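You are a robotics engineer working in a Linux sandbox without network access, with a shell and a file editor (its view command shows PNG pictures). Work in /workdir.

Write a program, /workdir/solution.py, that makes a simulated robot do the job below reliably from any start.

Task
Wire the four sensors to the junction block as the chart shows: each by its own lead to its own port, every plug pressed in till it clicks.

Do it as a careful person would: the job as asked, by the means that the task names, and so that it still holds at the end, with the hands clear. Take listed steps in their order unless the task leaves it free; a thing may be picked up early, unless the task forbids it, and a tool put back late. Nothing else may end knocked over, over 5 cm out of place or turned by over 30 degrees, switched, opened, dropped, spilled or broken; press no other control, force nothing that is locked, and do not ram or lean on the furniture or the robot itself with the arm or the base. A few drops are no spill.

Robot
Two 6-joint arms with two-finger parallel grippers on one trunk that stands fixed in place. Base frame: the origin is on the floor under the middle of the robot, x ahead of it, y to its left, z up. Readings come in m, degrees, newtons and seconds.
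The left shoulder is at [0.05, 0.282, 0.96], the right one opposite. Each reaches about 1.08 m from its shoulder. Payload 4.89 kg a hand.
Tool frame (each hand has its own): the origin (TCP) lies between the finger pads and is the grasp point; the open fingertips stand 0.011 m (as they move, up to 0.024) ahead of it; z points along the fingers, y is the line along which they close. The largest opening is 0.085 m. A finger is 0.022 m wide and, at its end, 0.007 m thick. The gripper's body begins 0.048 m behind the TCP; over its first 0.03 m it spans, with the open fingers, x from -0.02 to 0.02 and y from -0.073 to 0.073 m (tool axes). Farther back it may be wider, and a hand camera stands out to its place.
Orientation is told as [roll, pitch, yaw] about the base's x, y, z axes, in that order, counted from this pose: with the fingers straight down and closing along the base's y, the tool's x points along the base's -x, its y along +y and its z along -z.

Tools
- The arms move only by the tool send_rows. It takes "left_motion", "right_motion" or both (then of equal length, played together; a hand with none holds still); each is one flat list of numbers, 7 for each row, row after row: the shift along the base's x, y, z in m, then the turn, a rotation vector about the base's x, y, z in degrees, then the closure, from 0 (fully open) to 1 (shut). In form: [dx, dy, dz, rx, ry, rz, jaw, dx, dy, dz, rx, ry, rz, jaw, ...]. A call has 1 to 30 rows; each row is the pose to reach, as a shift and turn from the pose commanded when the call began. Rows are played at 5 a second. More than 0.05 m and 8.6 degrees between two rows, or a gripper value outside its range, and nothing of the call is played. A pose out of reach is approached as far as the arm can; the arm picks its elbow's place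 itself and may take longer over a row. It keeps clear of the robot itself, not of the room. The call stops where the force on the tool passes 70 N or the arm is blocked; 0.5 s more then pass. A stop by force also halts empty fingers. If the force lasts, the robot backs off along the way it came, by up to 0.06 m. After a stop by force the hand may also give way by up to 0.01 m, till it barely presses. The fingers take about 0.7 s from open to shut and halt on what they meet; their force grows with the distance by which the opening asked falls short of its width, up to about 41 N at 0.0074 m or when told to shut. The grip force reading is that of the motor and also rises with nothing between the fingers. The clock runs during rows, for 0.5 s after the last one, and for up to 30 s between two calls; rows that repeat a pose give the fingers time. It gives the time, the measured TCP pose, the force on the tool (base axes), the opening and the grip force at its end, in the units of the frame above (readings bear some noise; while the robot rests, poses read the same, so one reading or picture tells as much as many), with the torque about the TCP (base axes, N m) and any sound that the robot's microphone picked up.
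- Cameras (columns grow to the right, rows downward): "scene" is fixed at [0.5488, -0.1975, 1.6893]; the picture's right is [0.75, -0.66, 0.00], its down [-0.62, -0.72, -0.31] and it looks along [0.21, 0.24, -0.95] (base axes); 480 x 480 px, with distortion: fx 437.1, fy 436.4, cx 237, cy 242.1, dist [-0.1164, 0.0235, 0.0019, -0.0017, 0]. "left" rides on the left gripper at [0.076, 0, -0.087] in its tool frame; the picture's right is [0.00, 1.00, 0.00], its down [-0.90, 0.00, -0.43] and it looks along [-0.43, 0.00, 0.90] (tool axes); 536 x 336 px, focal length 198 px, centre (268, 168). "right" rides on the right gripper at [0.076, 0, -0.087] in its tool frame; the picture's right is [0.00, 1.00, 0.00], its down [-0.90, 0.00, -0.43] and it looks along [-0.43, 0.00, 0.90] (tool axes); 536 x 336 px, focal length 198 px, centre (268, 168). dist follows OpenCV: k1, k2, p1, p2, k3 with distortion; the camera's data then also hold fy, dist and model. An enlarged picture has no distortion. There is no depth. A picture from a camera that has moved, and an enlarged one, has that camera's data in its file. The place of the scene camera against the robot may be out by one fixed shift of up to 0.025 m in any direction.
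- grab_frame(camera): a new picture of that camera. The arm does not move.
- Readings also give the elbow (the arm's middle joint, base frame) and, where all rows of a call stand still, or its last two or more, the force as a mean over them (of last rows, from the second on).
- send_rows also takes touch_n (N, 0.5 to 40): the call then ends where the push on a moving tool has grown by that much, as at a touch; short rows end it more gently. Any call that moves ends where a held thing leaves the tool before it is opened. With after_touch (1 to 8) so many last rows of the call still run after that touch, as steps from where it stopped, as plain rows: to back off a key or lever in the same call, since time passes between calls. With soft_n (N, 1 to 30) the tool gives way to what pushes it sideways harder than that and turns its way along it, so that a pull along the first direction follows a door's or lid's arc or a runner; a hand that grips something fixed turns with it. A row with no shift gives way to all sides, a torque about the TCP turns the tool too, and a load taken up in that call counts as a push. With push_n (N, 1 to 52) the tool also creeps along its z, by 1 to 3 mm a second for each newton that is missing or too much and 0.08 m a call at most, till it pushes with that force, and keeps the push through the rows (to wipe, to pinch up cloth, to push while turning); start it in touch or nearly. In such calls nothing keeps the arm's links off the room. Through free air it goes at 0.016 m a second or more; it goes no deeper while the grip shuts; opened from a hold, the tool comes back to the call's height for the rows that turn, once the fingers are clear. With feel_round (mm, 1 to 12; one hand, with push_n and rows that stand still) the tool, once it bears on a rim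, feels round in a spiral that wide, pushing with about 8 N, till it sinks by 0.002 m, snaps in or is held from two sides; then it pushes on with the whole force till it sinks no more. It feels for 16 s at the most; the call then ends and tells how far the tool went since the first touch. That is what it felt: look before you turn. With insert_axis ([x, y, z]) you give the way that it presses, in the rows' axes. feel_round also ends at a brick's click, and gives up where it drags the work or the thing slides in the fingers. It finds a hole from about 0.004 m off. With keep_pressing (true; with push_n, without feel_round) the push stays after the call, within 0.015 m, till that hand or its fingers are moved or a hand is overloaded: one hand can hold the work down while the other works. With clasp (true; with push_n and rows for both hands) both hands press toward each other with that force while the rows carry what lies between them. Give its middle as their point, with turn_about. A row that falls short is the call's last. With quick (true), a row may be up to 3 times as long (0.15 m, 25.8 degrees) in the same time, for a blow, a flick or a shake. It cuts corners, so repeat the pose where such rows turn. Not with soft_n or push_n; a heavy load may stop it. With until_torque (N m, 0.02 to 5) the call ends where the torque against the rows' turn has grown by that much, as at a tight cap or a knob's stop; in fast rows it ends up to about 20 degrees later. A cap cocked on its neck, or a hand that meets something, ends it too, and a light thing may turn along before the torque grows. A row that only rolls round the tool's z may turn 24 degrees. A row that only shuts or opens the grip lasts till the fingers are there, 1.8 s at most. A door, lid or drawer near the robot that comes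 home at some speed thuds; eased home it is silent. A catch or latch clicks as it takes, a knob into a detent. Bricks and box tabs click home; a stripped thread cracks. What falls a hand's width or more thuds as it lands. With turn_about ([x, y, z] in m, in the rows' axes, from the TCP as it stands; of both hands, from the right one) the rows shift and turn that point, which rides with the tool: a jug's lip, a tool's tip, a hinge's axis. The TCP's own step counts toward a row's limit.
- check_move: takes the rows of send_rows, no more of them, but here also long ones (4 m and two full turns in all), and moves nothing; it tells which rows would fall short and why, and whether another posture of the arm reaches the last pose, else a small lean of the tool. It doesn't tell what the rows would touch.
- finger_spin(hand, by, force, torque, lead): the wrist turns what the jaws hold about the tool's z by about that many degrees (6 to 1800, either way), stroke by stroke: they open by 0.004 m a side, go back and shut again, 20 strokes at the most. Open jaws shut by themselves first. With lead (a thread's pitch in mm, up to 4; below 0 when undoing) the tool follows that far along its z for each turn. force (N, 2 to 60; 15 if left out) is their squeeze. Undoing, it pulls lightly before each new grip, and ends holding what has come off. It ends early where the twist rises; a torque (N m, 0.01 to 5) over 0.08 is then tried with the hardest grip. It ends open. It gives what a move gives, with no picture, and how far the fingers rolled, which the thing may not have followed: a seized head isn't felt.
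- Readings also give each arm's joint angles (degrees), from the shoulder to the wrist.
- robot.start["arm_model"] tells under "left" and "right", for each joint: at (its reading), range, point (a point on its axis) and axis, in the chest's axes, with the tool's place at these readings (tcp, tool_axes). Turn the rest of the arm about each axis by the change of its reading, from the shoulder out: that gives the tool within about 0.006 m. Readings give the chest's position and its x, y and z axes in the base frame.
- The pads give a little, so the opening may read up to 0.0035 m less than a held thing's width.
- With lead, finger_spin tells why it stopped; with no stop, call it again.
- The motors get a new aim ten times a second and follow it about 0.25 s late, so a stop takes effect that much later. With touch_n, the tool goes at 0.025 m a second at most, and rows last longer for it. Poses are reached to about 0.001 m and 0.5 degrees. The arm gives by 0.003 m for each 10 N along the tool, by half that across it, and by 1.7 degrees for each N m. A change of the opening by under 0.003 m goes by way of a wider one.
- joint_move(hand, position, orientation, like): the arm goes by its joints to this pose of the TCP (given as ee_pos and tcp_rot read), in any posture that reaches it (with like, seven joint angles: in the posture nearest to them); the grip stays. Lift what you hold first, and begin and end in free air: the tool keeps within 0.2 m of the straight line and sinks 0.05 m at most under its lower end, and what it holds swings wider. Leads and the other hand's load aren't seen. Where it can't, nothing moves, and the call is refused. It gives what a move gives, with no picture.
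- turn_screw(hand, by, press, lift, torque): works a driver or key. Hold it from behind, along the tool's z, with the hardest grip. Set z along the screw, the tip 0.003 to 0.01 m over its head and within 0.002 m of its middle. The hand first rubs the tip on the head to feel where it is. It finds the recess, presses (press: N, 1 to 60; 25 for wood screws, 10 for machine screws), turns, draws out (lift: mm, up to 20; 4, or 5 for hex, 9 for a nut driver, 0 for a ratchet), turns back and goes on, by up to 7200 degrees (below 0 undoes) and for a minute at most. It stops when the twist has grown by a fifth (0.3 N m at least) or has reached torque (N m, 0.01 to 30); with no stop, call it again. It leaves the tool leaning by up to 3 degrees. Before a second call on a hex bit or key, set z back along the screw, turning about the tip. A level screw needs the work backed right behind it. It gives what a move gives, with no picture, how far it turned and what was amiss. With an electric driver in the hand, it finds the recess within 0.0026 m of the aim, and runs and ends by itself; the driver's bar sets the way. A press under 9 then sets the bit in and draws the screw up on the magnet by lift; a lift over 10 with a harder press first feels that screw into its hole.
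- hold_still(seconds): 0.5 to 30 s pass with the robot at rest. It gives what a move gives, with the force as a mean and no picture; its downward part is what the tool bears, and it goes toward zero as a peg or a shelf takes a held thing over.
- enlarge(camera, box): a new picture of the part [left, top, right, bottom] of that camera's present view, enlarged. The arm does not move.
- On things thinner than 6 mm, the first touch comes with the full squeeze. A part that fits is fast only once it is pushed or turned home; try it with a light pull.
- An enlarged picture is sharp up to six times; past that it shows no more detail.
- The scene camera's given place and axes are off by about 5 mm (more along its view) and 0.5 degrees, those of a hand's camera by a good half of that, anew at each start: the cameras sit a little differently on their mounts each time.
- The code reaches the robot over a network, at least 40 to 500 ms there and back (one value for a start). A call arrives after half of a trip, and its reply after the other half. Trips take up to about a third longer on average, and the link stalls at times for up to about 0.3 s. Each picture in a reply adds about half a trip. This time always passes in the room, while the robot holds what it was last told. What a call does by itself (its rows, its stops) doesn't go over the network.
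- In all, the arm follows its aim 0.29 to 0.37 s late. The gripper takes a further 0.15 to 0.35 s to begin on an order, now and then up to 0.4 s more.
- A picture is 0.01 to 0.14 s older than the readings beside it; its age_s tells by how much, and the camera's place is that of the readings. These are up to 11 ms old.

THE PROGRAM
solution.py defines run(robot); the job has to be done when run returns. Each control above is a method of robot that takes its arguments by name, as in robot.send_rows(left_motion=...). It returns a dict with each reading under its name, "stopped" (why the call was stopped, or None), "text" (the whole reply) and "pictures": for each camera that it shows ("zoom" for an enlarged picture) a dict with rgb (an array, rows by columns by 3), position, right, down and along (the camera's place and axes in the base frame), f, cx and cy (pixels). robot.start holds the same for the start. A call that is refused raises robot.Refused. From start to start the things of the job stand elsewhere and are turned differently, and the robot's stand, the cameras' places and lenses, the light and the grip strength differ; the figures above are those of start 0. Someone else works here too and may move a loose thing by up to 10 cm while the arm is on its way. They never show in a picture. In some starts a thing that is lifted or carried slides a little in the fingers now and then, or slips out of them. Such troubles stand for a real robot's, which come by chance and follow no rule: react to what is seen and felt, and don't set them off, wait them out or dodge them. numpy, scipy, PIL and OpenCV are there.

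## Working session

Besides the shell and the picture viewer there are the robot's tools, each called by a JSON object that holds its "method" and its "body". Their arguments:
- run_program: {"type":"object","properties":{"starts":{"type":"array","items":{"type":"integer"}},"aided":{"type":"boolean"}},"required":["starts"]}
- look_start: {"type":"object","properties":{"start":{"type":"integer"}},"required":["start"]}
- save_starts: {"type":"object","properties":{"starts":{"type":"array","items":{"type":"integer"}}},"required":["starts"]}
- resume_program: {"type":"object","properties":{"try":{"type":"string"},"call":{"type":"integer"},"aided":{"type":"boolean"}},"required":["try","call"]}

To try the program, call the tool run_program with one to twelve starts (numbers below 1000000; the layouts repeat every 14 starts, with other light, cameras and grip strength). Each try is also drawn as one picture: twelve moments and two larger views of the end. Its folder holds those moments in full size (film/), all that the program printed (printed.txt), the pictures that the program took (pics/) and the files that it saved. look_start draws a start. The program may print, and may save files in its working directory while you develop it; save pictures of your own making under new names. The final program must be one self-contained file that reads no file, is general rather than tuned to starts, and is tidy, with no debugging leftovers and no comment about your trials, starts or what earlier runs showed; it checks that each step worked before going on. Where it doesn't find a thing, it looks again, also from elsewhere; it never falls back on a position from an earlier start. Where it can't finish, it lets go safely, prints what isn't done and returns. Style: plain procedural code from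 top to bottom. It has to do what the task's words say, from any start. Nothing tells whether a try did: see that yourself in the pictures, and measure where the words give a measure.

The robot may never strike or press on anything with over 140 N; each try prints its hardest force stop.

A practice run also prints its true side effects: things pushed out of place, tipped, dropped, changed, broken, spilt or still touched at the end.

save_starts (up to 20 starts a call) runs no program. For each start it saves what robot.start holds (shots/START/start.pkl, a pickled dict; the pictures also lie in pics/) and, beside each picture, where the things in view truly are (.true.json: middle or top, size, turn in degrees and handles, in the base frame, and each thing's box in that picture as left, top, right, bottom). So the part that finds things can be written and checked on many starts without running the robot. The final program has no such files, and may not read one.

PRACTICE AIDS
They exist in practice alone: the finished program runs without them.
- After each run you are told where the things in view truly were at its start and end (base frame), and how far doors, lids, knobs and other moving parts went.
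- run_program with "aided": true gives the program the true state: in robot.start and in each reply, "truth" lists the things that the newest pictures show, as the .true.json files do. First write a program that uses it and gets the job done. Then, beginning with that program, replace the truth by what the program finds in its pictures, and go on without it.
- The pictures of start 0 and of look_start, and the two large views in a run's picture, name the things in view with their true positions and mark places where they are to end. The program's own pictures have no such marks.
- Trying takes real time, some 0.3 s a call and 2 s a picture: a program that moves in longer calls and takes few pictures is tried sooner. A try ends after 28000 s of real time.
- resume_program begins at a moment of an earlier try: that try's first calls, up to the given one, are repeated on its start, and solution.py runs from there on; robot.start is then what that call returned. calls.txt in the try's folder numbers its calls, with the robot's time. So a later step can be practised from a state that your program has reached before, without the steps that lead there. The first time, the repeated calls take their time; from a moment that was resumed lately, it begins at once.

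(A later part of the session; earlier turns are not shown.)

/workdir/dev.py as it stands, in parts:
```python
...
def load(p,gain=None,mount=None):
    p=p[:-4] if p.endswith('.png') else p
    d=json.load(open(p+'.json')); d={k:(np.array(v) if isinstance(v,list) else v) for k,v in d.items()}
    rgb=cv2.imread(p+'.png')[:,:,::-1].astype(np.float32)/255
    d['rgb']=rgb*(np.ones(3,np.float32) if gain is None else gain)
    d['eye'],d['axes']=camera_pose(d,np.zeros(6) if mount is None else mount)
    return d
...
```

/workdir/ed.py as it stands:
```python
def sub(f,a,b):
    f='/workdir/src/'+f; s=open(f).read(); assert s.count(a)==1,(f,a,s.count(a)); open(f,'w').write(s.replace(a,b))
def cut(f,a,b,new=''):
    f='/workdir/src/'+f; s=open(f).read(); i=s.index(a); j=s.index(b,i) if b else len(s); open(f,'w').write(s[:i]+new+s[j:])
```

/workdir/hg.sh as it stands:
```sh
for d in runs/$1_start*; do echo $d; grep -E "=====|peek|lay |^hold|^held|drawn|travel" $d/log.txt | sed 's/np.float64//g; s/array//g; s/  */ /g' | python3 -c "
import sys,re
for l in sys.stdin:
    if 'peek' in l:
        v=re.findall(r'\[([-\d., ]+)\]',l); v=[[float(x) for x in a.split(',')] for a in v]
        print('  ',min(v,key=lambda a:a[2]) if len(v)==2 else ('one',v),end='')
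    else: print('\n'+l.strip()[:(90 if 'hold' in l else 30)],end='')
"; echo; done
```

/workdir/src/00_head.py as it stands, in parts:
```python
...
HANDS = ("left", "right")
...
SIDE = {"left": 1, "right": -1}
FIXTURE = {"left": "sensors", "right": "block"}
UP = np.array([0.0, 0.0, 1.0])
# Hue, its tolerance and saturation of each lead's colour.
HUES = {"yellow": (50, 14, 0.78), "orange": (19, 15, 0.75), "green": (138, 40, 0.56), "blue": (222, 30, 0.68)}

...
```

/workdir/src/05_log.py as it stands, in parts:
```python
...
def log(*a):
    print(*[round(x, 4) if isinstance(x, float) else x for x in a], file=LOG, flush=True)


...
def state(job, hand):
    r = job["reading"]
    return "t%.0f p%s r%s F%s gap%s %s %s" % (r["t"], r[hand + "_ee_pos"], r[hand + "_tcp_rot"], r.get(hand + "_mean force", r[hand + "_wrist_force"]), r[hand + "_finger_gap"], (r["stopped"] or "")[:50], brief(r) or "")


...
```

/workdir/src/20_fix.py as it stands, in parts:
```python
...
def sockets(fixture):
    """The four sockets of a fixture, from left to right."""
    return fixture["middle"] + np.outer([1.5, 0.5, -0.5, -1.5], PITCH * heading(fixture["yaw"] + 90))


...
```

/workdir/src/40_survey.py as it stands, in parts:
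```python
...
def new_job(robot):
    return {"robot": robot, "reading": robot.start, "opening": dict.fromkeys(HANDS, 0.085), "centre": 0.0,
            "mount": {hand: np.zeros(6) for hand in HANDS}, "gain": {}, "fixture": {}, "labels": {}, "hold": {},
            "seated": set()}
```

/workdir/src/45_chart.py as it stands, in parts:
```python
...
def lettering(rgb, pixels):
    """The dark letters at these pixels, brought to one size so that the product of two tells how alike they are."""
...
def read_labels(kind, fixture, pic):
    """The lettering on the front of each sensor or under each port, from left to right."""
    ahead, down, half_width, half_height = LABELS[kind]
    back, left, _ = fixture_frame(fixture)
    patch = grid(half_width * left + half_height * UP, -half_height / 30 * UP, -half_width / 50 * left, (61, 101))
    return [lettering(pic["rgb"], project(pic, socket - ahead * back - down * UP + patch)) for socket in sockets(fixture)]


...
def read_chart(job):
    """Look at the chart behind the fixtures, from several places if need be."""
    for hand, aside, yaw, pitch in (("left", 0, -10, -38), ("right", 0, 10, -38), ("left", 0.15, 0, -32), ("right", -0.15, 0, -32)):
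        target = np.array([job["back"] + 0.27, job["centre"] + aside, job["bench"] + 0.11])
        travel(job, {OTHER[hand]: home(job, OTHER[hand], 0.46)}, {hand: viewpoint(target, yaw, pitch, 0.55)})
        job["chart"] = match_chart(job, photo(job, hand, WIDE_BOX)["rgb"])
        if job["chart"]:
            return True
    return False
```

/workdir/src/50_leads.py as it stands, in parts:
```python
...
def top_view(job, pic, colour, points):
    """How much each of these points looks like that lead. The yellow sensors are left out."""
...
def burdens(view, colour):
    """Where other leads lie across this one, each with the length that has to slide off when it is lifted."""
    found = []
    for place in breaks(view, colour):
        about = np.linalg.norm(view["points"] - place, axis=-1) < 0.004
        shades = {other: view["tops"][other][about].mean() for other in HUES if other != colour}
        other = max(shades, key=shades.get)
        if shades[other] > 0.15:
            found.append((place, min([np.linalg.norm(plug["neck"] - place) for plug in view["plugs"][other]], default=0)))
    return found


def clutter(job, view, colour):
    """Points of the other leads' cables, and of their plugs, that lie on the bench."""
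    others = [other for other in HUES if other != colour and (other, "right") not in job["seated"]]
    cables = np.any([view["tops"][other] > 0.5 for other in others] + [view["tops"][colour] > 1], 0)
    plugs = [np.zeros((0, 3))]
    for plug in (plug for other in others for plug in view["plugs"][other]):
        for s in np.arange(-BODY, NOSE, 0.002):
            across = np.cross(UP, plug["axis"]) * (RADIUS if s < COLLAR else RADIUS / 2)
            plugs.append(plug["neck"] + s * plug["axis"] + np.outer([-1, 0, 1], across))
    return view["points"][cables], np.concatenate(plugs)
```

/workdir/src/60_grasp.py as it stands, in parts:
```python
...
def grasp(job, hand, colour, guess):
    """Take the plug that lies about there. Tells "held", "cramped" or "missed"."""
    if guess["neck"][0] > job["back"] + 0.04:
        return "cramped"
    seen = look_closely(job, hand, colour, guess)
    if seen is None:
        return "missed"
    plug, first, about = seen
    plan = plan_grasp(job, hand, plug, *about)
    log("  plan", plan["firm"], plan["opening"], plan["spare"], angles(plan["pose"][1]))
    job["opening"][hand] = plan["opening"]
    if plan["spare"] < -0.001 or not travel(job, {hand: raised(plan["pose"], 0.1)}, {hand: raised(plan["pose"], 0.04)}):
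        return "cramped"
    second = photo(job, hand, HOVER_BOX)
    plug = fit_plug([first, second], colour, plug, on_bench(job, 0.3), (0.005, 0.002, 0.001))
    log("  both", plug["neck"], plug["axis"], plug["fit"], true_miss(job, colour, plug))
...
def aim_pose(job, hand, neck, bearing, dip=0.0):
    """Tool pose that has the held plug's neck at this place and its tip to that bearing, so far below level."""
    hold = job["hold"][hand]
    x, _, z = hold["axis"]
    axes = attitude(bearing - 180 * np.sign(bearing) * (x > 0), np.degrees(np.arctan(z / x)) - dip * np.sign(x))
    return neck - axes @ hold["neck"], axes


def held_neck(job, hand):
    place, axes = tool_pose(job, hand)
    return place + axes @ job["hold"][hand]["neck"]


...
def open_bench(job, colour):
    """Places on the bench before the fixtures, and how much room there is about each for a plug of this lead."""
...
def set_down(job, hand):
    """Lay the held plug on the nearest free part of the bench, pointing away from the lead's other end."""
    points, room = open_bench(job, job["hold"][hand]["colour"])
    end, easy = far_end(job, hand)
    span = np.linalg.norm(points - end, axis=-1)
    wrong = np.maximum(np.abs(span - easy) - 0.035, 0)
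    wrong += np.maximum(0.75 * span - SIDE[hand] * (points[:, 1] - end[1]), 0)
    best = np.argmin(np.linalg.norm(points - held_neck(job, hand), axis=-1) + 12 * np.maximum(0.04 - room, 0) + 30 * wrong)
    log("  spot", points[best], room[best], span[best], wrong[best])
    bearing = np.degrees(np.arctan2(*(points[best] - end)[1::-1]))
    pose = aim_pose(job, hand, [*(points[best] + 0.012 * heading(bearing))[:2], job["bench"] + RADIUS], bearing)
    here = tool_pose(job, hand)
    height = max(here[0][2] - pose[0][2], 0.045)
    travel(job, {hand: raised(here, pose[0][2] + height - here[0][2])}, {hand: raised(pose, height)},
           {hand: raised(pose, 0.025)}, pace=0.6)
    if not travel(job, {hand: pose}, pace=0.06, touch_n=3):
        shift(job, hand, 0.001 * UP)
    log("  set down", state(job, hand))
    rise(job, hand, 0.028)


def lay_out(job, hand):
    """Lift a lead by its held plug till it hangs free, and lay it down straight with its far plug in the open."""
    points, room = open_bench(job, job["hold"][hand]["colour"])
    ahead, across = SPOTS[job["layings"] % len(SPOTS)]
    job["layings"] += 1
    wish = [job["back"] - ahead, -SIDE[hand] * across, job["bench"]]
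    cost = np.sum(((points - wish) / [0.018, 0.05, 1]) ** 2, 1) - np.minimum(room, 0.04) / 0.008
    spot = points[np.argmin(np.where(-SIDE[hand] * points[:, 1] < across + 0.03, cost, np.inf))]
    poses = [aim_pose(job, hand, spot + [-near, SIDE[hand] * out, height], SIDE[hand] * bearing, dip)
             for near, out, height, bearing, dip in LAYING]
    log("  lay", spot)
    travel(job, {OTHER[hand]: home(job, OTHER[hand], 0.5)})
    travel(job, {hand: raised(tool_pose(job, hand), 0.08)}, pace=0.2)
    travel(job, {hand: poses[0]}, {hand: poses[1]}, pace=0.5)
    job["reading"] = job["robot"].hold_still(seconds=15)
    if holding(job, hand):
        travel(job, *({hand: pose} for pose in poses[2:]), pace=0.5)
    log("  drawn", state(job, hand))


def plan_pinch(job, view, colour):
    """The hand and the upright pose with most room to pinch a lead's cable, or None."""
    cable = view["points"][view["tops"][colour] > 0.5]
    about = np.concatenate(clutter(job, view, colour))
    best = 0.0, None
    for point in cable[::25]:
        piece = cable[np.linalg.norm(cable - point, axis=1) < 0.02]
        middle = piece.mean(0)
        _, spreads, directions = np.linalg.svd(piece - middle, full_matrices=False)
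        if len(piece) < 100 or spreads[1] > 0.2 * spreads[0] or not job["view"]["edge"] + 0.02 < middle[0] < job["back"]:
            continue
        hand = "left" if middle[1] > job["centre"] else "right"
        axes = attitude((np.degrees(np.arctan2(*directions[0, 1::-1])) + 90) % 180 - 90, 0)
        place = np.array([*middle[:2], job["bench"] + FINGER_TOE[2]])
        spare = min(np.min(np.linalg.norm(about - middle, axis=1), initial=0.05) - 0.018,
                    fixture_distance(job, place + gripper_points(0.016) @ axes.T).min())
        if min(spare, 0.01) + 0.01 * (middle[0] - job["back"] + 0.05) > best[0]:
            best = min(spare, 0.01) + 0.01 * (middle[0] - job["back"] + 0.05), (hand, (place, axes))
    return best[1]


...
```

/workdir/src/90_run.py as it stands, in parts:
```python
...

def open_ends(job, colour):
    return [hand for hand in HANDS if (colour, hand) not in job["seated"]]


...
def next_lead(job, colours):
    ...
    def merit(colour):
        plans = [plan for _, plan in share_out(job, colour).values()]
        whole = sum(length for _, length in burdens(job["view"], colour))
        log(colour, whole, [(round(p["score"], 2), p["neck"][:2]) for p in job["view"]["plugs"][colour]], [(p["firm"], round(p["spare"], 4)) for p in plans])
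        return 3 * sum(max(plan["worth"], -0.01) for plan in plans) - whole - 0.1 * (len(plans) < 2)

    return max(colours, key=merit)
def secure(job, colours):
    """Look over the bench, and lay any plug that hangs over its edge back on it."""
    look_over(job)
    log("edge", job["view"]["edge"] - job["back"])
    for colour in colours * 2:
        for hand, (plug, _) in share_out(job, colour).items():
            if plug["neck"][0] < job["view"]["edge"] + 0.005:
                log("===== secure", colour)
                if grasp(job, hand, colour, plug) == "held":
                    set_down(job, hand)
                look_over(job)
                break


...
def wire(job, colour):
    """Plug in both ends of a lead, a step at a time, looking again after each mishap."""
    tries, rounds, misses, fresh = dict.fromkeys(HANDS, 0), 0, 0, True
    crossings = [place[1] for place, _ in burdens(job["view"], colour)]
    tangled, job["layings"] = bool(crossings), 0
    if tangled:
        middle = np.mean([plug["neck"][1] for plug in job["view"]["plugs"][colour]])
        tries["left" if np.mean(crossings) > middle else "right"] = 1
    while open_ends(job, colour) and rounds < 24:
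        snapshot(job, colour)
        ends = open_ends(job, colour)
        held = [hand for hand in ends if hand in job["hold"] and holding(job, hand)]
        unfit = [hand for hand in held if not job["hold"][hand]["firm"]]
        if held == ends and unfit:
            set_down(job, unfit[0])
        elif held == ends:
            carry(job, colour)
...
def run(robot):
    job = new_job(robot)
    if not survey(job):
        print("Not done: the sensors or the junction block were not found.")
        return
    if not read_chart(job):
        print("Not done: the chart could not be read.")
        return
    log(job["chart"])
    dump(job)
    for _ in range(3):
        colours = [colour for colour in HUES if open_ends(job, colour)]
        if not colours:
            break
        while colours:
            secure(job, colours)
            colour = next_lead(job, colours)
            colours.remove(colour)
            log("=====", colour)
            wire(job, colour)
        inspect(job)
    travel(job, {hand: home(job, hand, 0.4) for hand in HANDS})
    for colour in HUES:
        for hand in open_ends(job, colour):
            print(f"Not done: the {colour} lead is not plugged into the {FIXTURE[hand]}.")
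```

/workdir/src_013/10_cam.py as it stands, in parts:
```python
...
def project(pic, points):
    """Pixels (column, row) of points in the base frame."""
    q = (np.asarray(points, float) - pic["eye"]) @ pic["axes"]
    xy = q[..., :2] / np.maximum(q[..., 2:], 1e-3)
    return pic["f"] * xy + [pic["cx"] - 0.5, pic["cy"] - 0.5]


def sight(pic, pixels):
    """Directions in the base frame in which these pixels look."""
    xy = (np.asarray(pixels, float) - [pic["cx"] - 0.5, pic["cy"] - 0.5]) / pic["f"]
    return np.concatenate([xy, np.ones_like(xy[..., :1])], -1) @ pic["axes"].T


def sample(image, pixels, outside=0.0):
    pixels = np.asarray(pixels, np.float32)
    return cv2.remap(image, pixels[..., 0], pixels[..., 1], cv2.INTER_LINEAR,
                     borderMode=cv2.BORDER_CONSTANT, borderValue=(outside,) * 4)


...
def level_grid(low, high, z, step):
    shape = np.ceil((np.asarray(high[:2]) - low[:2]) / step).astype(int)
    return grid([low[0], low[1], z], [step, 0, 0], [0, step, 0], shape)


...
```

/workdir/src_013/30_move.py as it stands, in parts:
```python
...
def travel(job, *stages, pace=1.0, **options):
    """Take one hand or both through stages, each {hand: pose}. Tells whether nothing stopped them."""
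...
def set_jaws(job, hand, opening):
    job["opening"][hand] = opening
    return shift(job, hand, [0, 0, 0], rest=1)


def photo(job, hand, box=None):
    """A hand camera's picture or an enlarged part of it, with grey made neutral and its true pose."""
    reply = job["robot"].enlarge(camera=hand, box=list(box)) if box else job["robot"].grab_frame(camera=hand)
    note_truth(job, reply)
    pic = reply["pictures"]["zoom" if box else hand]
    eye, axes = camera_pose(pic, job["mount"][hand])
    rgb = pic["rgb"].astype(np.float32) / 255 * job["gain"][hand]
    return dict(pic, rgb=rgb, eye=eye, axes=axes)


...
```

{"method": "run_program", "body": {"starts": [58,59,56,43], "aided": true}}

```text
start 58: the program ran to its end; ended at 277 s after 104 calls; force stops 0; side effects: sl blue lead a is still touched; picture: runs/035_start58/film.png
truly, at the start (base frame, m): yellow lead middle [0.777, -0.045, 0.743]; yellow plug middle [0.775, 0.215, 0.747], turned 55.0 degrees; yellow plug middle [0.778, -0.305, 0.747], turned 51.0 degrees; blue lead middle [0.671, -0.096, 0.743]; blue plug middle [0.66, 0.163, 0.747], turned 57.0 degrees; blue plug middle [0.681, -0.356, 0.747], turned 38.0 degrees; orange lead middle [0.811, 0.046, 0.743]; orange plug middle [0.812, 0.306, 0.747], turned 43.0 degrees; orange plug middle [0.81, -0.214, 0.747], turned 50.0 degrees; green lead middle [0.741, 0.015, 0.743]; green plug middle [0.74, 0.275, 0.747], turned 49.0 degrees; green plug middle [0.743, -0.245, 0.747], turned 47.0 degrees
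truly, at the end (base frame, m): yellow lead middle [0.767, -0.04, 0.743]; yellow plug middle [0.751, 0.219, 0.748], turned 101.0 degrees; yellow plug middle [0.776, -0.3, 0.748], turned 51.0 degrees; blue lead middle [0.729, 0.217, 0.748]; blue plug middle [0.715, 0.469, 0.775], turned 57.0 degrees; blue plug middle [0.735, -0.042, 0.748], turned 174.0 degrees; orange lead middle [0.8, 0.056, 0.743]; orange plug middle [0.803, 0.315, 0.748], turned 42.0 degrees; orange plug middle [0.81, -0.205, 0.748], turned 52.0 degrees; green lead middle [0.741, 0.018, 0.743]; green plug middle [0.742, 0.278, 0.748], turned 178.0 degrees; green plug middle [0.743, -0.242, 0.748], turned 21.0 degrees; return spring middle [0.873, 0.863, 0.747], turned -90.0 degrees

start 59: the program ran to its end; ended at 300 s after 104 calls; force stops 0; side effects: sl blue lead a is still touched; picture: runs/035_start59/film.png
truly, at the start (base frame, m): yellow lead middle [0.82, 0.09, 0.744]; yellow plug middle [0.853, 0.346, 0.747], turned 49.0 degrees; yellow plug middle [0.759, -0.16, 0.748], turned -105.0 degrees; blue lead middle [0.675, -0.022, 0.743]; blue plug middle [0.674, 0.238, 0.747], turned 55.0 degrees; blue plug middle [0.675, -0.282, 0.747], turned 36.0 degrees; orange lead middle [0.791, -0.027, 0.743]; orange plug middle [0.798, 0.228, 0.747], turned 17.0 degrees; orange plug middle [0.799, -0.279, 0.747], turned 22.0 degrees; green lead middle [0.723, 0.044, 0.743]; green plug middle [0.728, 0.304, 0.747], turned 48.0 degrees; green plug middle [0.718, -0.216, 0.747], turned 46.0 degrees
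truly, at the end (base frame, m): yellow lead middle [0.798, 0.098, 0.744]; yellow plug middle [0.85, 0.351, 0.748], turned 164.0 degrees; yellow plug middle [0.76, -0.158, 0.748], turned -13.0 degrees; blue lead middle [0.764, 0.232, 0.746]; blue plug middle [0.748, 0.485, 0.772], turned 85.0 degrees; blue plug middle [0.774, -0.028, 0.748], turned -11.0 degrees; orange lead middle [0.784, -0.026, 0.743]; orange plug middle [0.761, 0.233, 0.748], turned 11.0 degrees; orange plug middle [0.8, -0.286, 0.748], turned 165.0 degrees; green lead middle [0.723, 0.046, 0.743]; green plug middle [0.721, 0.305, 0.748], turned 45.0 degrees; green plug middle [0.719, -0.214, 0.748], turned 40.0 degrees

start 56: the program ran to its end; ended at 274 s after 104 calls; force stops 0; side effects: sl blue lead b is still touched; picture: runs/035_start56/film.png
truly, at the start (base frame, m): yellow lead middle [0.736, -0.017, 0.744]; yellow plug middle [0.722, 0.242, 0.747], turned 54.0 degrees; yellow plug middle [0.726, -0.276, 0.747], turned 50.0 degrees; blue lead middle [0.625, -0.013, 0.743]; blue plug middle [0.629, 0.247, 0.747], turned 55.0 degrees; blue plug middle [0.622, -0.273, 0.747], turned 35.0 degrees; orange lead middle [0.708, 0.07, 0.745]; orange plug middle [0.745, 0.326, 0.747], turned -1.0 degrees; orange plug middle [0.633, -0.178, 0.748], turned -180.0 degrees; green lead middle [0.681, 0.011, 0.744]; green plug middle [0.693, 0.269, 0.747], turned 172.0 degrees; green plug middle [0.705, -0.247, 0.747], turned 8.0 degrees
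truly, at the end (base frame, m): yellow lead middle [0.733, -0.02, 0.744]; yellow plug middle [0.724, 0.241, 0.748], turned 178.0 degrees; yellow plug middle [0.724, -0.279, 0.748], turned 160.0 degrees; blue lead middle [0.706, -0.211, 0.746]; blue plug middle [0.703, 0.048, 0.748], turned -57.0 degrees; blue plug middle [0.691, -0.464, 0.775], turned 90.0 degrees; orange lead middle [0.718, 0.068, 0.745]; orange plug middle [0.78, 0.321, 0.748], turned 171.0 degrees; orange plug middle [0.66, -0.186, 0.748], turned -14.0 degrees; green lead middle [0.693, 0.009, 0.744]; green plug middle [0.691, 0.269, 0.748], turned 178.0 degrees; green plug middle [0.697, -0.251, 0.748], turned 0.0 degrees

start 43: the program ran to its end; ended at 274 s after 104 calls; force stops 0; side effects: sl blue lead a is still touched; picture: runs/035_start43/film.png
truly, at the start (base frame, m): yellow lead middle [0.66, 0.126, 0.743]; yellow plug middle [0.666, 0.386, 0.747], turned 53.0 degrees; yellow plug middle [0.654, -0.134, 0.747], turned 49.0 degrees; blue lead middle [0.633, -0.066, 0.743]; blue plug middle [0.626, 0.194, 0.747], turned 57.0 degrees; blue plug middle [0.641, -0.325, 0.747], turned 38.0 degrees; orange lead middle [0.737, 0.13, 0.743]; orange plug middle [0.726, 0.389, 0.747], turned 46.0 degrees; orange plug middle [0.748, -0.13, 0.747], turned 52.0 degrees; green lead middle [0.677, 0.019, 0.743]; green plug middle [0.676, 0.279, 0.747], turned 49.0 degrees; green plug middle [0.679, -0.241, 0.747], turned 47.0 degrees
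truly, at the end (base frame, m): yellow lead middle [0.653, 0.129, 0.743]; yellow plug middle [0.665, 0.388, 0.748], turned 63.0 degrees; yellow plug middle [0.655, -0.13, 0.748], turned 62.0 degrees; blue lead middle [0.719, 0.257, 0.748]; blue plug middle [0.705, 0.509, 0.777], turned 119.0 degrees; blue plug middle [0.728, -0.002, 0.748], turned 176.0 degrees; orange lead middle [0.73, 0.13, 0.743]; orange plug middle [0.726, 0.39, 0.748], turned 96.0 degrees; orange plug middle [0.748, -0.129, 0.748], turned 52.0 degrees; green lead middle [0.673, 0.022, 0.743]; green plug middle [0.674, 0.282, 0.748], turned 53.0 degrees; green plug middle [0.679, -0.237, 0.748], turned 42.0 degrees; return spring middle [0.823, 0.913, 0.747], turned -90.0 degrees
```

```bash
cd /workdir; ./hg.sh 035
```

```text
runs/035_start43

===== blue left 0.5829 0.8349
travel: stopped in row 14 (lef   [0.641, -0.314, 0.748]   [0.554, 0.323, 0.406]
lay [ 0.7099 -0.0593 0.7455]
hold t109 p[0.6701, 0.011, 1.2687] r[0.0, -15.0, -55.0] F[-0.1, -0.5, -0.1] gap0.0148   [0.682, -0.026, 0.805]   [0.718, -0.055, 0.805]   [0.728, -0.081, 0.807]   [0.693, -0.05, 0.804]   [0.688, -0.03, 0.804]
held 15.0   [0.706, -0.053, 0.804]   [0.706, -0.053, 0.804]   [0.706, -0.053, 0.804]
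drawn t134 p[0.7085, 0.4449, 0   [0.7, -0.038, 0.748]   [0.554, 0.323, 0.406]
lay [ 0.7149 -0.0093 0.7455]
hold t178 p[0.6753, 0.0592, 1.267] r[0.0, -15.0, -54.8] F[0.0, 0.3, -0.8] gap0.0148   [0.681, 0.025, 0.803]   [0.741, 0.006, 0.803]   [0.74, -0.033, 0.805]   [0.682, -0.011, 0.803]   [0.688, 0.023, 0.802]
held 15.0   [0.711, -0.004, 0.802]   [0.711, -0.004, 0.802]   [0.711, -0.004, 0.802]
drawn t204 p[0.7145, 0.4954, 0   [0.733, -0.006, 0.748]   [0.553, 0.322, 0.405]
lay [ 0.7049 -0.0043 0.7455]
hold t248 p[0.6647, 0.0662, 1.2653] r[-0.2, -14.7, -55.1] F[0.0, 0.1, 0.1] gap0.0148   [0.671, 0.03, 0.8]   [0.731, 0.013, 0.801]   [0.726, -0.025, 0.803]   [0.67, -0.006, 0.801]   [0.679, 0.028, 0.8]
held 15.0   [0.701, 0.002, 0.8]   [0.701, 0.002, 0.8]   [0.701, 0.002, 0.8]
drawn t273 p[0.7045, 0.4977, 0   [0.728, -0.002, 0.748]
runs/035_start56

===== blue right 0.5836 0.8346
travel: stopped in row 13 (rig   [0.629, 0.233, 0.748]   [0.552, -0.309, 0.412]
lay [0.6946 0.1045 0.7456]
hold t109 p[0.6547, 0.0336, 1.2682] r[-0.1, -14.8, 55.1] F[-0.7, 0.7, 0.2] gap0.0148   [0.693, 0.117, 0.806]   [0.723, 0.075, 0.806]   [0.706, 0.069, 0.804]   [0.669, 0.112, 0.805]   [0.671, 0.129, 0.807]
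held 15.0   [0.693, 0.096, 0.804]   [0.693, 0.096, 0.804]   [0.693, 0.096, 0.804]
drawn t135 p[0.696, -0.3966, 0   [0.709, 0.096, 0.748]   [0.556, -0.319, 0.406]
lay [ 0.7196 -0.0155 0.7456]
hold t178 p[0.6789, -0.0866, 1.2695] r[0.0, -15.1, 55.2] F[0.2, -0.6, 0.6] gap0.0148   [0.681, -0.055, 0.804]   [0.723, -0.045, 0.803]   [0.75, 0.009, 0.808]   [0.707, -0.007, 0.804]   [0.683, -0.054, 0.804]
held 15.0   [0.716, -0.024, 0.803]   [0.716, -0.024, 0.803]   [0.716, -0.024, 0.803]
drawn t204 p[0.7198, -0.5157,    [0.73, -0.016, 0.748]   [0.555, -0.317, 0.407]
lay [0.6896 0.0495 0.7456]
hold t248 p[0.6488, -0.02, 1.2681] r[0.0, -14.5, 54.9] F[0.9, -0.1, 0.3] gap0.0148   [0.707, 0.024, 0.802]   [0.706, 0.027, 0.802]   [0.667, 0.059, 0.803]   [0.666, 0.057, 0.802]   [0.704, 0.027, 0.802]
held 15.0   [0.687, 0.042, 0.802]   [0.687, 0.042, 0.802]   [0.687, 0.042, 0.802]
drawn t273 p[0.6913, -0.4526,    [0.703, 0.048, 0.748]
runs/035_start58

===== blue left 0.6289 0.8849
travel: stopped in row 14 (lef   [0.681, -0.344, 0.748]   [0.604, 0.306, 0.405]
lay [ 0.7599 -0.0645 0.7456]
hold t112 p[0.7184, 0.0047, 1.2675] r[0.0, -15.3, -55.0] F[0.3, 0.3, -0.3] gap0.0151   [0.769, -0.021, 0.804]   [0.795, -0.04, 0.806]   [0.763, -0.085, 0.806]   [0.722, -0.091, 0.807]   [0.725, -0.053, 0.804]
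held 15.0   [0.749, -0.049, 0.802]   [0.78, -0.045, 0.804]   [0.777, -0.057, 0.804]
drawn t137 p[0.761, 0.4371, 0.   [0.801, 0.138, 0.748]   [0.604, 0.322, 0.401]
lay [0.7849 0.0205 0.7456]
hold t181 p[0.7444, 0.0907, 1.2693] r[-0.2, -14.9, -55.1] F[-0.2, -0.4, 0.1] gap0.0151   [0.76, 0.057, 0.804]   [0.805, 0.028, 0.805]   [0.8, 0.001, 0.806]   [0.759, 0.027, 0.804]   [0.759, 0.055, 0.804]
held 14.9   [0.78, 0.029, 0.804]   [0.78, 0.029, 0.804]   [0.78, 0.029, 0.804]
drawn t206 p[0.7849, 0.521, 0.   [0.787, 0.02, 0.748]   [0.604, 0.32, 0.402]
lay [ 0.7149 -0.0445 0.7456]
hold t251 p[0.6745, 0.0256, 1.2685] r[0.1, -15.3, -55.1] F[0.5, -0.2, 0.0] gap0.0151   [0.75, -0.061, 0.807]   [0.76, -0.051, 0.808]   [0.685, -0.015, 0.803]   [0.66, -0.021, 0.805]   [0.732, -0.057, 0.805]
held 14.8   [0.711, -0.043, 0.804]   [0.715, -0.036, 0.803]   [0.712, -0.035, 0.803]
drawn t277 p[0.7152, 0.4564, 0   [0.735, -0.042, 0.748]
runs/035_start59

===== blue left 0.631 0.885
travel: stopped in row 13 (lef   [0.677, -0.271, 0.748]   [0.603, 0.319, 0.408]
lay [ 0.755 -0.0808 0.7452]
hold t121 p[0.7144, -0.0104, 1.2672] r[0.3, -14.9, -55.0] F[-0.6, -0.8, -0.8] gap0.0146   [0.761, -0.046, 0.802]   [0.744, -0.104, 0.804]   [0.758, -0.048, 0.802]   [0.745, -0.1, 0.803]   [0.757, -0.051, 0.801]
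held 16.7   [0.752, -0.074, 0.801]   [0.752, -0.074, 0.801]   [0.752, -0.074, 0.801]
drawn t150 p[0.7541, 0.4226, 0   [0.771, -0.077, 0.748]   [0.604, 0.323, 0.404]
lay [0.79 0.0042 0.7452]
hold t196 p[0.747, 0.0774, 1.2645] r[0.0, -15.0, -54.7] F[0.0, -0.6, -0.8] gap0.0146   [0.78, 0.04, 0.795]   [0.792, -0.013, 0.797]   [0.781, 0.035, 0.795]   [0.79, -0.008, 0.797]   [0.783, 0.03, 0.795]
held 16.7   [0.783, 0.014, 0.795]   [0.783, 0.014, 0.795]   [0.783, 0.014, 0.795]
drawn t224 p[0.7895, 0.5071, 0   [0.801, 0.006, 0.748]   [0.604, 0.325, 0.405]
lay [ 0.75 -0.0308 0.7452]
hold t270 p[0.71, 0.0406, 1.2684] r[-0.2, -15.2, -55.2] F[-0.3, 0.2, -0.3] gap0.0146   [0.774, 0.006, 0.8]   [0.725, -0.054, 0.801]   [0.763, 0.004, 0.799]   [0.737, -0.05, 0.801]   [0.756, 0.0, 0.799]
held 16.8   [0.746, -0.025, 0.799]   [0.746, -0.025, 0.799]   [0.746, -0.025, 0.799]
drawn t300 p[0.7483, 0.4732, 0   [0.774, -0.028, 0.748]
```

```bash
cd /workdir; python3 - <<'EOF'
from ed import *
sub('00_head.py','''UP = np.array([0.0, 0.0, 1.0])
''','''UP = np.array([0.0, 0.0, 1.0])
TIME_LIMIT = 2400
''')
sub('40_survey.py','''            "seated": set()}''','''            "seated": set(), "jammed": False}''')
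sub('30_move.py','''def photo(job''','''def jaws_work(job, hand):
    """Whether empty fingers stand as they were told, if need be after opening and shutting them all the way."""
    def astray():
        return abs(job["reading"][hand + "_finger_gap"] - job["opening"][hand]) > 0.005

    if astray():
        for opening in (0.085, 0.0, job["opening"][hand]):
            set_jaws(job, hand, opening)
        if astray():
            print(f"The {hand} fingers do not open.")
            job["jammed"] = True
    return not job["jammed"]


def photo(job''')
sub('60_grasp.py','''    if seen is None:
        return "missed"
    plug, first''','''    if seen is None or not jaws_work(job, hand):
        return "missed"
    plug, first''')
sub('60_grasp.py','''    points, room = open_bench(job, job["hold"][hand]["colour"])
    ahead, across''','''    colour = job["hold"][hand]["colour"]
    points, room = open_bench(job, colour)
    ahead, across''')
sub('60_grasp.py','''    travel(job, {hand: poses[0]}, {hand: poses[1]}, pace=0.5)
''','''    if job["layings"] > 1 and any(plug["neck"][0] > job["back"] for plug in job["view"]["plugs"][colour]):
        # The far plug is caught behind those that are in: draw it out sideways, from under their leads.
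        aside = [job["back"] - 0.12, job["centre"] + SIDE[hand] * 0.73, job["bench"] + 0.25]
        travel(job, {hand: aim_pose(job, hand, aside, SIDE[hand] * 90, 25)}, pace=0.15, touch_n=6)
        log("  aside", state(job, hand))
    travel(job, {hand: poses[0]}, {hand: poses[1]}, pace=0.5)
''')
sub('50_leads.py','''def clutter(''','''def strays(job, colour):
    """Whether a lead lies over the fixtures, where any lead that is plugged in would trap it."""
    points = job["view"]["points"][job["view"]["tops"][colour] > 0.5]
    count = np.sum((points[:, 0] > job["back"]) & (np.abs(points[:, 1] - job["centre"]) < 0.22))
    log("  strays", colour, count)
    return count > 300


def clutter(''')
sub('90_run.py','''        return 3 * sum(max(plan["worth"], -0.01) for plan in plans) - whole - 0.1 * (len(plans) < 2)
''','''        ease = 3 * sum(max(plan["worth"], -0.01) for plan in plans) - 0.1 * (len(plans) < 2)
        return ease - whole + 0.3 * strays(job, colour)
''')
sub('90_run.py','''def open_ends(''','''def can_go_on(job):
    return job["reading"]["t"] < TIME_LIMIT and not job["jammed"]


def open_ends(''')
sub('90_run.py','''and rounds < 24:''','''and rounds < 30 and can_go_on(job):''')
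sub('90_run.py','''        if not colours:
            break
        while colours:''','''        if not (colours and can_go_on(job)):
            break
        while colours and can_go_on(job):''')
sub('90_run.py','''if plug["neck"][0] < job["view"]["edge"] + 0.005:''','''if plug["neck"][0] < job["view"]["edge"] + 0.005 and can_go_on(job):''')
EOF
cat > strip.py <<'EOF'
# builds the clean program from src/
import glob,re
parts=[]
for f in sorted(glob.glob('/workdir/src/*.py')):
    if f.endswith('05_log.py'): continue
    lines=[l for l in open(f).read().rstrip('\n').split('\n') if not re.match(r'\s*(log|note_truth|snapshot|dump|peek)\(',l)]
    parts.append('\n'.join(lines))
open('/workdir/solution.py','w').write('\n\n\n'.join(parts)+'\n')
EOF
python3 strip.py; python3 -m py_compile solution.py; python3 -m pyflakes solution.py; python3 -m pycodestyle --max-line-length=125 solution.py 2>&1 | head; grep -n -E "log\(|truth|state\(|brief" solution.py; awk 'length>120{print FILENAME":"FNR": "length}' solution.py; python3 - <<'EOF'
import ast,re
s=open('/workdir/solution.py').read()
t=ast.parse(s)
names=[n.name for n in t.body if isinstance(n,ast.FunctionDef)]
for n in t.body:
    if isinstance(n,ast.Assign):
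        names+=[x.id for x in ast.walk(n.targets[0]) if isinstance(x,ast.Name)]
for n in names:
    if len(re.findall(r'\b'+n+r'\b',s))<2: print('unused',n)
for f in ast.walk(t):
    if isinstance(f,ast.FunctionDef):
        st={x.id for x in ast.walk(f) if isinstance(x,ast.Name) and isinstance(x.ctx,ast.Store)}|{a.arg for a in f.args.args}
        ld={x.id for x in ast.walk(f) if isinstance(x,ast.Name) and isinstance(x.ctx,ast.Load)}
        if st-ld-{'_'}: print(f.name,st-ld-{'_'})
EOF
```

```text
python3.13: No module named pycodestyle
174:        feature = np.log(pic["rgb"].mean(-1) + 0.05)
solution.py:521: 122
solution.py:545: 132
solution.py:650: 122
solution.py:858: 123
solution.py:902: 121
unused sight
unused run
python3.13: No module named pyflakes
```

```bash
cd /workdir; python3 - <<'EOF'
from ed import *
cut('10_cam.py','def sight(','def sample(')
sub('45_chart.py','''    return [lettering(pic["rgb"], project(pic, socket - ahead * back - down * UP + patch)) for socket in sockets(fixture)]
''','''    middles = sockets(fixture) - ahead * back - down * UP
    return [lettering(pic["rgb"], project(pic, middle + patch)) for middle in middles]
''')
sub('45_chart.py','''    for hand, aside, yaw, pitch in (("left", 0, -10, -38), ("right", 0, 10, -38), ("left", 0.15, 0, -32), ("right", -0.15, 0, -32)):
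''','''    views = (("left", 0, -10, -38), ("right", 0, 10, -38), ("left", 0.15, 0, -32), ("right", -0.15, 0, -32))
    for hand, aside, yaw, pitch in views:
''')
sub('50_leads.py','''            found.append((place, min([np.linalg.norm(plug["neck"] - place) for plug in view["plugs"][other]], default=0)))
''','''            lengths = [np.linalg.norm(plug["neck"] - place) for plug in view["plugs"][other]]
            found.append((place, min(lengths, default=0)))
''')
sub('60_grasp.py','''    best = np.argmin(np.linalg.norm(points - held_neck(job, hand), axis=-1) + 12 * np.maximum(0.04 - room, 0) + 30 * wrong)
''','''    way = np.linalg.norm(points - held_neck(job, hand), axis=-1)
    best = np.argmin(way + 12 * np.maximum(0.04 - room, 0) + 30 * wrong)
''')
sub('60_grasp.py','''        if len(piece) < 100 or spreads[1] > 0.2 * spreads[0] or not job["view"]["edge"] + 0.02 < middle[0] < job["back"]:
            continue
''','''        straight = len(piece) >= 100 and spreads[1] < 0.2 * spreads[0]
        if not (straight and job["view"]["edge"] + 0.02 < middle[0] < job["back"]):
            continue
''')
sub('60_grasp.py','''        if min(spare, 0.01) + 0.01 * (middle[0] - job["back"] + 0.05) > best[0]:
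            best = min(spare, 0.01) + 0.01 * (middle[0] - job["back"] + 0.05), (hand, (place, axes))
''','''        worth = min(spare, 0.01) + 0.01 * (middle[0] - job["back"] + 0.05)
        if worth > best[0]:
            best = worth, (hand, (place, axes))
''')
EOF
cat dev.py; cat runs/022_start42/pics/039_zoom.json 2>/dev/null | head -c 600; ls runs/022_start42/pics | head -40 | tr '\n' ' '
```

```text
import glob, json, pickle, sys, time
import os; os.chdir("/tmp")
exec(''.join(open(f).read()+'\n' for f in sorted(glob.glob('/workdir/src/*.py'))))
os.chdir("/workdir")
np.set_printoptions(precision=4,suppress=True,linewidth=170)
def load(p,gain=None,mount=None):
    p=p[:-4] if p.endswith('.png') else p
    d=json.load(open(p+'.json')); d={k:(np.array(v) if isinstance(v,list) else v) for k,v in d.items()}
    rgb=cv2.imread(p+'.png')[:,:,::-1].astype(np.float32)/255
    d['rgb']=rgb*(np.ones(3,np.float32) if gain is None else gain)
    d['eye'],d['axes']=camera_pose(d,np.zeros(6) if mount is None else mount)
    return d
def save(f,rgb):
    cv2.imwrite(f,(np.clip(rgb,0,1)*255).astype(np.uint8)[...,::-1] if rgb.ndim==3 else (np.clip(rgb,0,1)*255).astype(np.uint8))
def wb(p):
    G=level_grid([0.66,p['eye'][1]-0.15],[0.8,p['eye'][1]+0.15],0.74,0.004)
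    tab=np.median(sample(p['rgb'],project(p,G)).reshape(-1,3),0)
    g=(0.5/tab).astype(np.float32); p['rgb']=p['rgb']*g
    return g
{"position": [0.6285, 0.259, 0.9207], "right": [0.9998, -0.0219, 0.001], "down": [-0.0218, -0.9975, -0.0671], "along": [0.0025, 0.0671, -0.9978], "f": 592.8, "cx": 268.0, "cy": 150.0, "age_s": 0.022}000_left.json 000_left.png 000_right.json 000_right.png 000_scene.json 000_scene.png 002_zoom.json 002_zoom.png 005_zoom.json 005_zoom.png 007_zoom.json 007_zoom.png 010_zoom.json 010_zoom.png 012_zoom.json 012_zoom.png 016_zoom.json 016_zoom.png 019_zoom.json 019_zoom.png 021_zoom.json 021_zoom.png 024_zoom.json 024_zoom.png 026_zoom.json 026_zoom.png 030_zoom.json 030_zoom.png 033_zoom.json 033_zoom.png 034_zoom.json 034_zoom.png 036_zoom.json 036_zoom.png 039_zoom.json 039_zoom.png 046_zoom.json 046_zoom.png 049_zoom.json 049_zoom.png 
```

```bash
cd /workdir; cat > t14.py <<'EOF'
from dev import *
for run in sorted(glob.glob('runs/022_start*'))+['runs/030_start58']:
    job=pickle.load(open(run+'/job.pkl','rb'))
    fs=sorted((f for f in glob.glob(run+'/pics/*_zoom.png')),key=lambda f:int(f.split('/')[-1].split('_')[0]))
    wide=[f for f in fs[11:] if abs(json.load(open(f[:-4]+'.json'))['f']-json.load(open(fs[0][:-4]+'.json'))['f'])<40 and abs(json.load(open(f[:-4]+'.json'))['along'][2])>0.95]
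    pairs=[(a,b) for a,b in zip(wide,wide[1:]) if int(b.split('/')[-1].split('_')[0])-int(a.split('/')[-1].split('_')[0])==1][:4]
    out=[]
    for pr in pairs:
        points = level_grid([job["back"] - 0.38, job["centre"] - 0.66], [job["back"] + 0.1, job["centre"] + 0.66], job["bench"] + 0.005, 0.001)
        tops = {colour: np.zeros(points.shape[:2], np.float32) for colour in HUES}
        for hand,f in zip(HANDS,pr):
            pic=load(f,job['gain'][hand],job['mount'][hand])
            share = (SIDE[hand] * (points[..., 1] - job["centre"]) > -0.004)
            for colour in HUES: tops[colour] = np.maximum(tops[colour], top_view(job, pic, colour, points) * share)
        c=[]
        for colour in HUES:
            p=points[tops[colour]>0.5]; c.append('%s%d'%(colour[0],np.sum((p[:,0]>job['back'])&(np.abs(p[:,1]-job['centre'])<0.22))))
        out.append(' '.join(c))
    print(run[5:],' | '.join(out))
EOF
python3 t14.py
```

```text
022_start42 
022_start44 
022_start46 
022_start47 
022_start48 
022_start50 
022_start61 
022_start64 
022_start69 
022_start75 
022_start78 
022_start83 
030_start58 
```

```bash
cd /workdir; for n in 002 030 033 034; do cat runs/022_start42/pics/${n}_zoom.json; echo; done; sed -i 's/>0.95\]/>0.7]/' t14.py; python3 t14.py
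```

```text
{"position": [0.5653, 0.2176, 1.1821], "right": [-0.0014, 1.0, 0.003], "down": [0.7591, -0.0009, 0.651], "along": [0.6509, 0.0031, -0.7591], "f": 331.0, "cx": 268.0, "cy": 281.4, "age_s": 0.037}
{"position": [0.6899, 0.0791, 1.2075], "right": [0.1718, 0.9851, 0.0022], "down": [0.4425, -0.0792, 0.8932], "along": [0.8802, -0.1526, -0.4496], "f": 331.0, "cx": 268.0, "cy": 281.4, "age_s": 0.049}
{"position": [0.5639, 0.2113, 1.1832], "right": [-0.0018, 1.0, 0.0013], "down": [0.7593, 0.0006, 0.6508], "along": [0.6508, 0.0022, -0.7593], "f": 331.0, "cx": 268.0, "cy": 281.4, "age_s": 0.027}
{"position": [0.5658, -0.223, 1.1884], "right": [0.0041, 1.0, -0.0007], "down": [0.7572, -0.0026, 0.6531], "along": [0.6531, -0.0032, -0.7572], "f": 331.0, "cx": 268.0, "cy": 281.4, "age_s": 0.044}
022_start42 y204 o347 g0 b0 | y81 o192 g0 b1603 | y385 o99 g1518 b1526 | y1531 o127 g1517 b1561
022_start44 y20 o28 g0 b0 | y1433 o20 g0 b0 | y1387 o22 g1496 b0 | y1468 o26 g1506 b1598
022_start46 y137 o60 g0 b0 | y103 o1913 g0 b0 | y1480 o1907 g0 b0 | y1377 o1914 g1640 b0
022_start47 y26 o28 g0 b0 | y73 o18 g0 b0 | y108 o1573 g0 b0 | y1557 o1689 g0 b0
022_start48 y4 o237 g0 b0 | y4 o142 g0 b1725 | y1401 o173 g0 b1717 | y1305 o2025 g0 b1684
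022_start50 y169 o8 g0 b0 | y234 o1 g0 b1654 | y165 o0 g1610 b1674 | y206 o1954 g1580 b1615
022_start61 y54 o62 g0 b0 | y40 o156 g0 b0 | y13 o1963 g0 b0 | y2 o2040 g1509 b0
022_start64 y0 o0 g0 b0 | y0 o0 g0 b1665 | y0 o0 g1613 b1680 | y0 o1872 g1581 b1689
022_start69 y38 o148 g0 b0 | y1451 o74 g0 b0 | y1443 o47 g1643 b0 | y1451 o70 g1634 b1608
022_start75 y0 o628 g0 b0 | y1 o358 g0 b0 | y2 o2023 g0 b0 | y4 o2002 g1562 b0
022_start78 y7 o73 g0 b0 | y2 o21 g0 b1590 | y22 o33 g1211 b1647 | y0 o16 g1797 b1582
022_start83 y396 o19 g0 b0 | y1587 o22 g0 b0 | y1531 o2 g1611 b0 | y1546 o9 g1589 b1656
030_start58 y9 o26 g0 b0 | y1379 o1990 g0 b0 | y1411 o1945 g1600 b0 | y1372 o1574 g1587 b1597
```

```bash
cd /workdir; python3 - <<'EOF'
from ed import *
sub('50_leads.py','''    count = np.sum((points[:, 0] > job["back"]) & (np.abs(points[:, 1] - job["centre"]) < 0.22))
    log("  strays", colour, count)
    return count > 300
''','''    return np.sum((points[:, 0] > job["back"]) & (np.abs(points[:, 1] - job["centre"]) < 0.22)) > 1000
''')
EOF
python3 strip.py; python3 -m py_compile solution.py; awk 'length>120{print FILENAME":"FNR": "length}' solution.py; wc solution.py; cp solution.py final_v1.py.txt
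```

```text
 1209  7457 57997 solution.py
```

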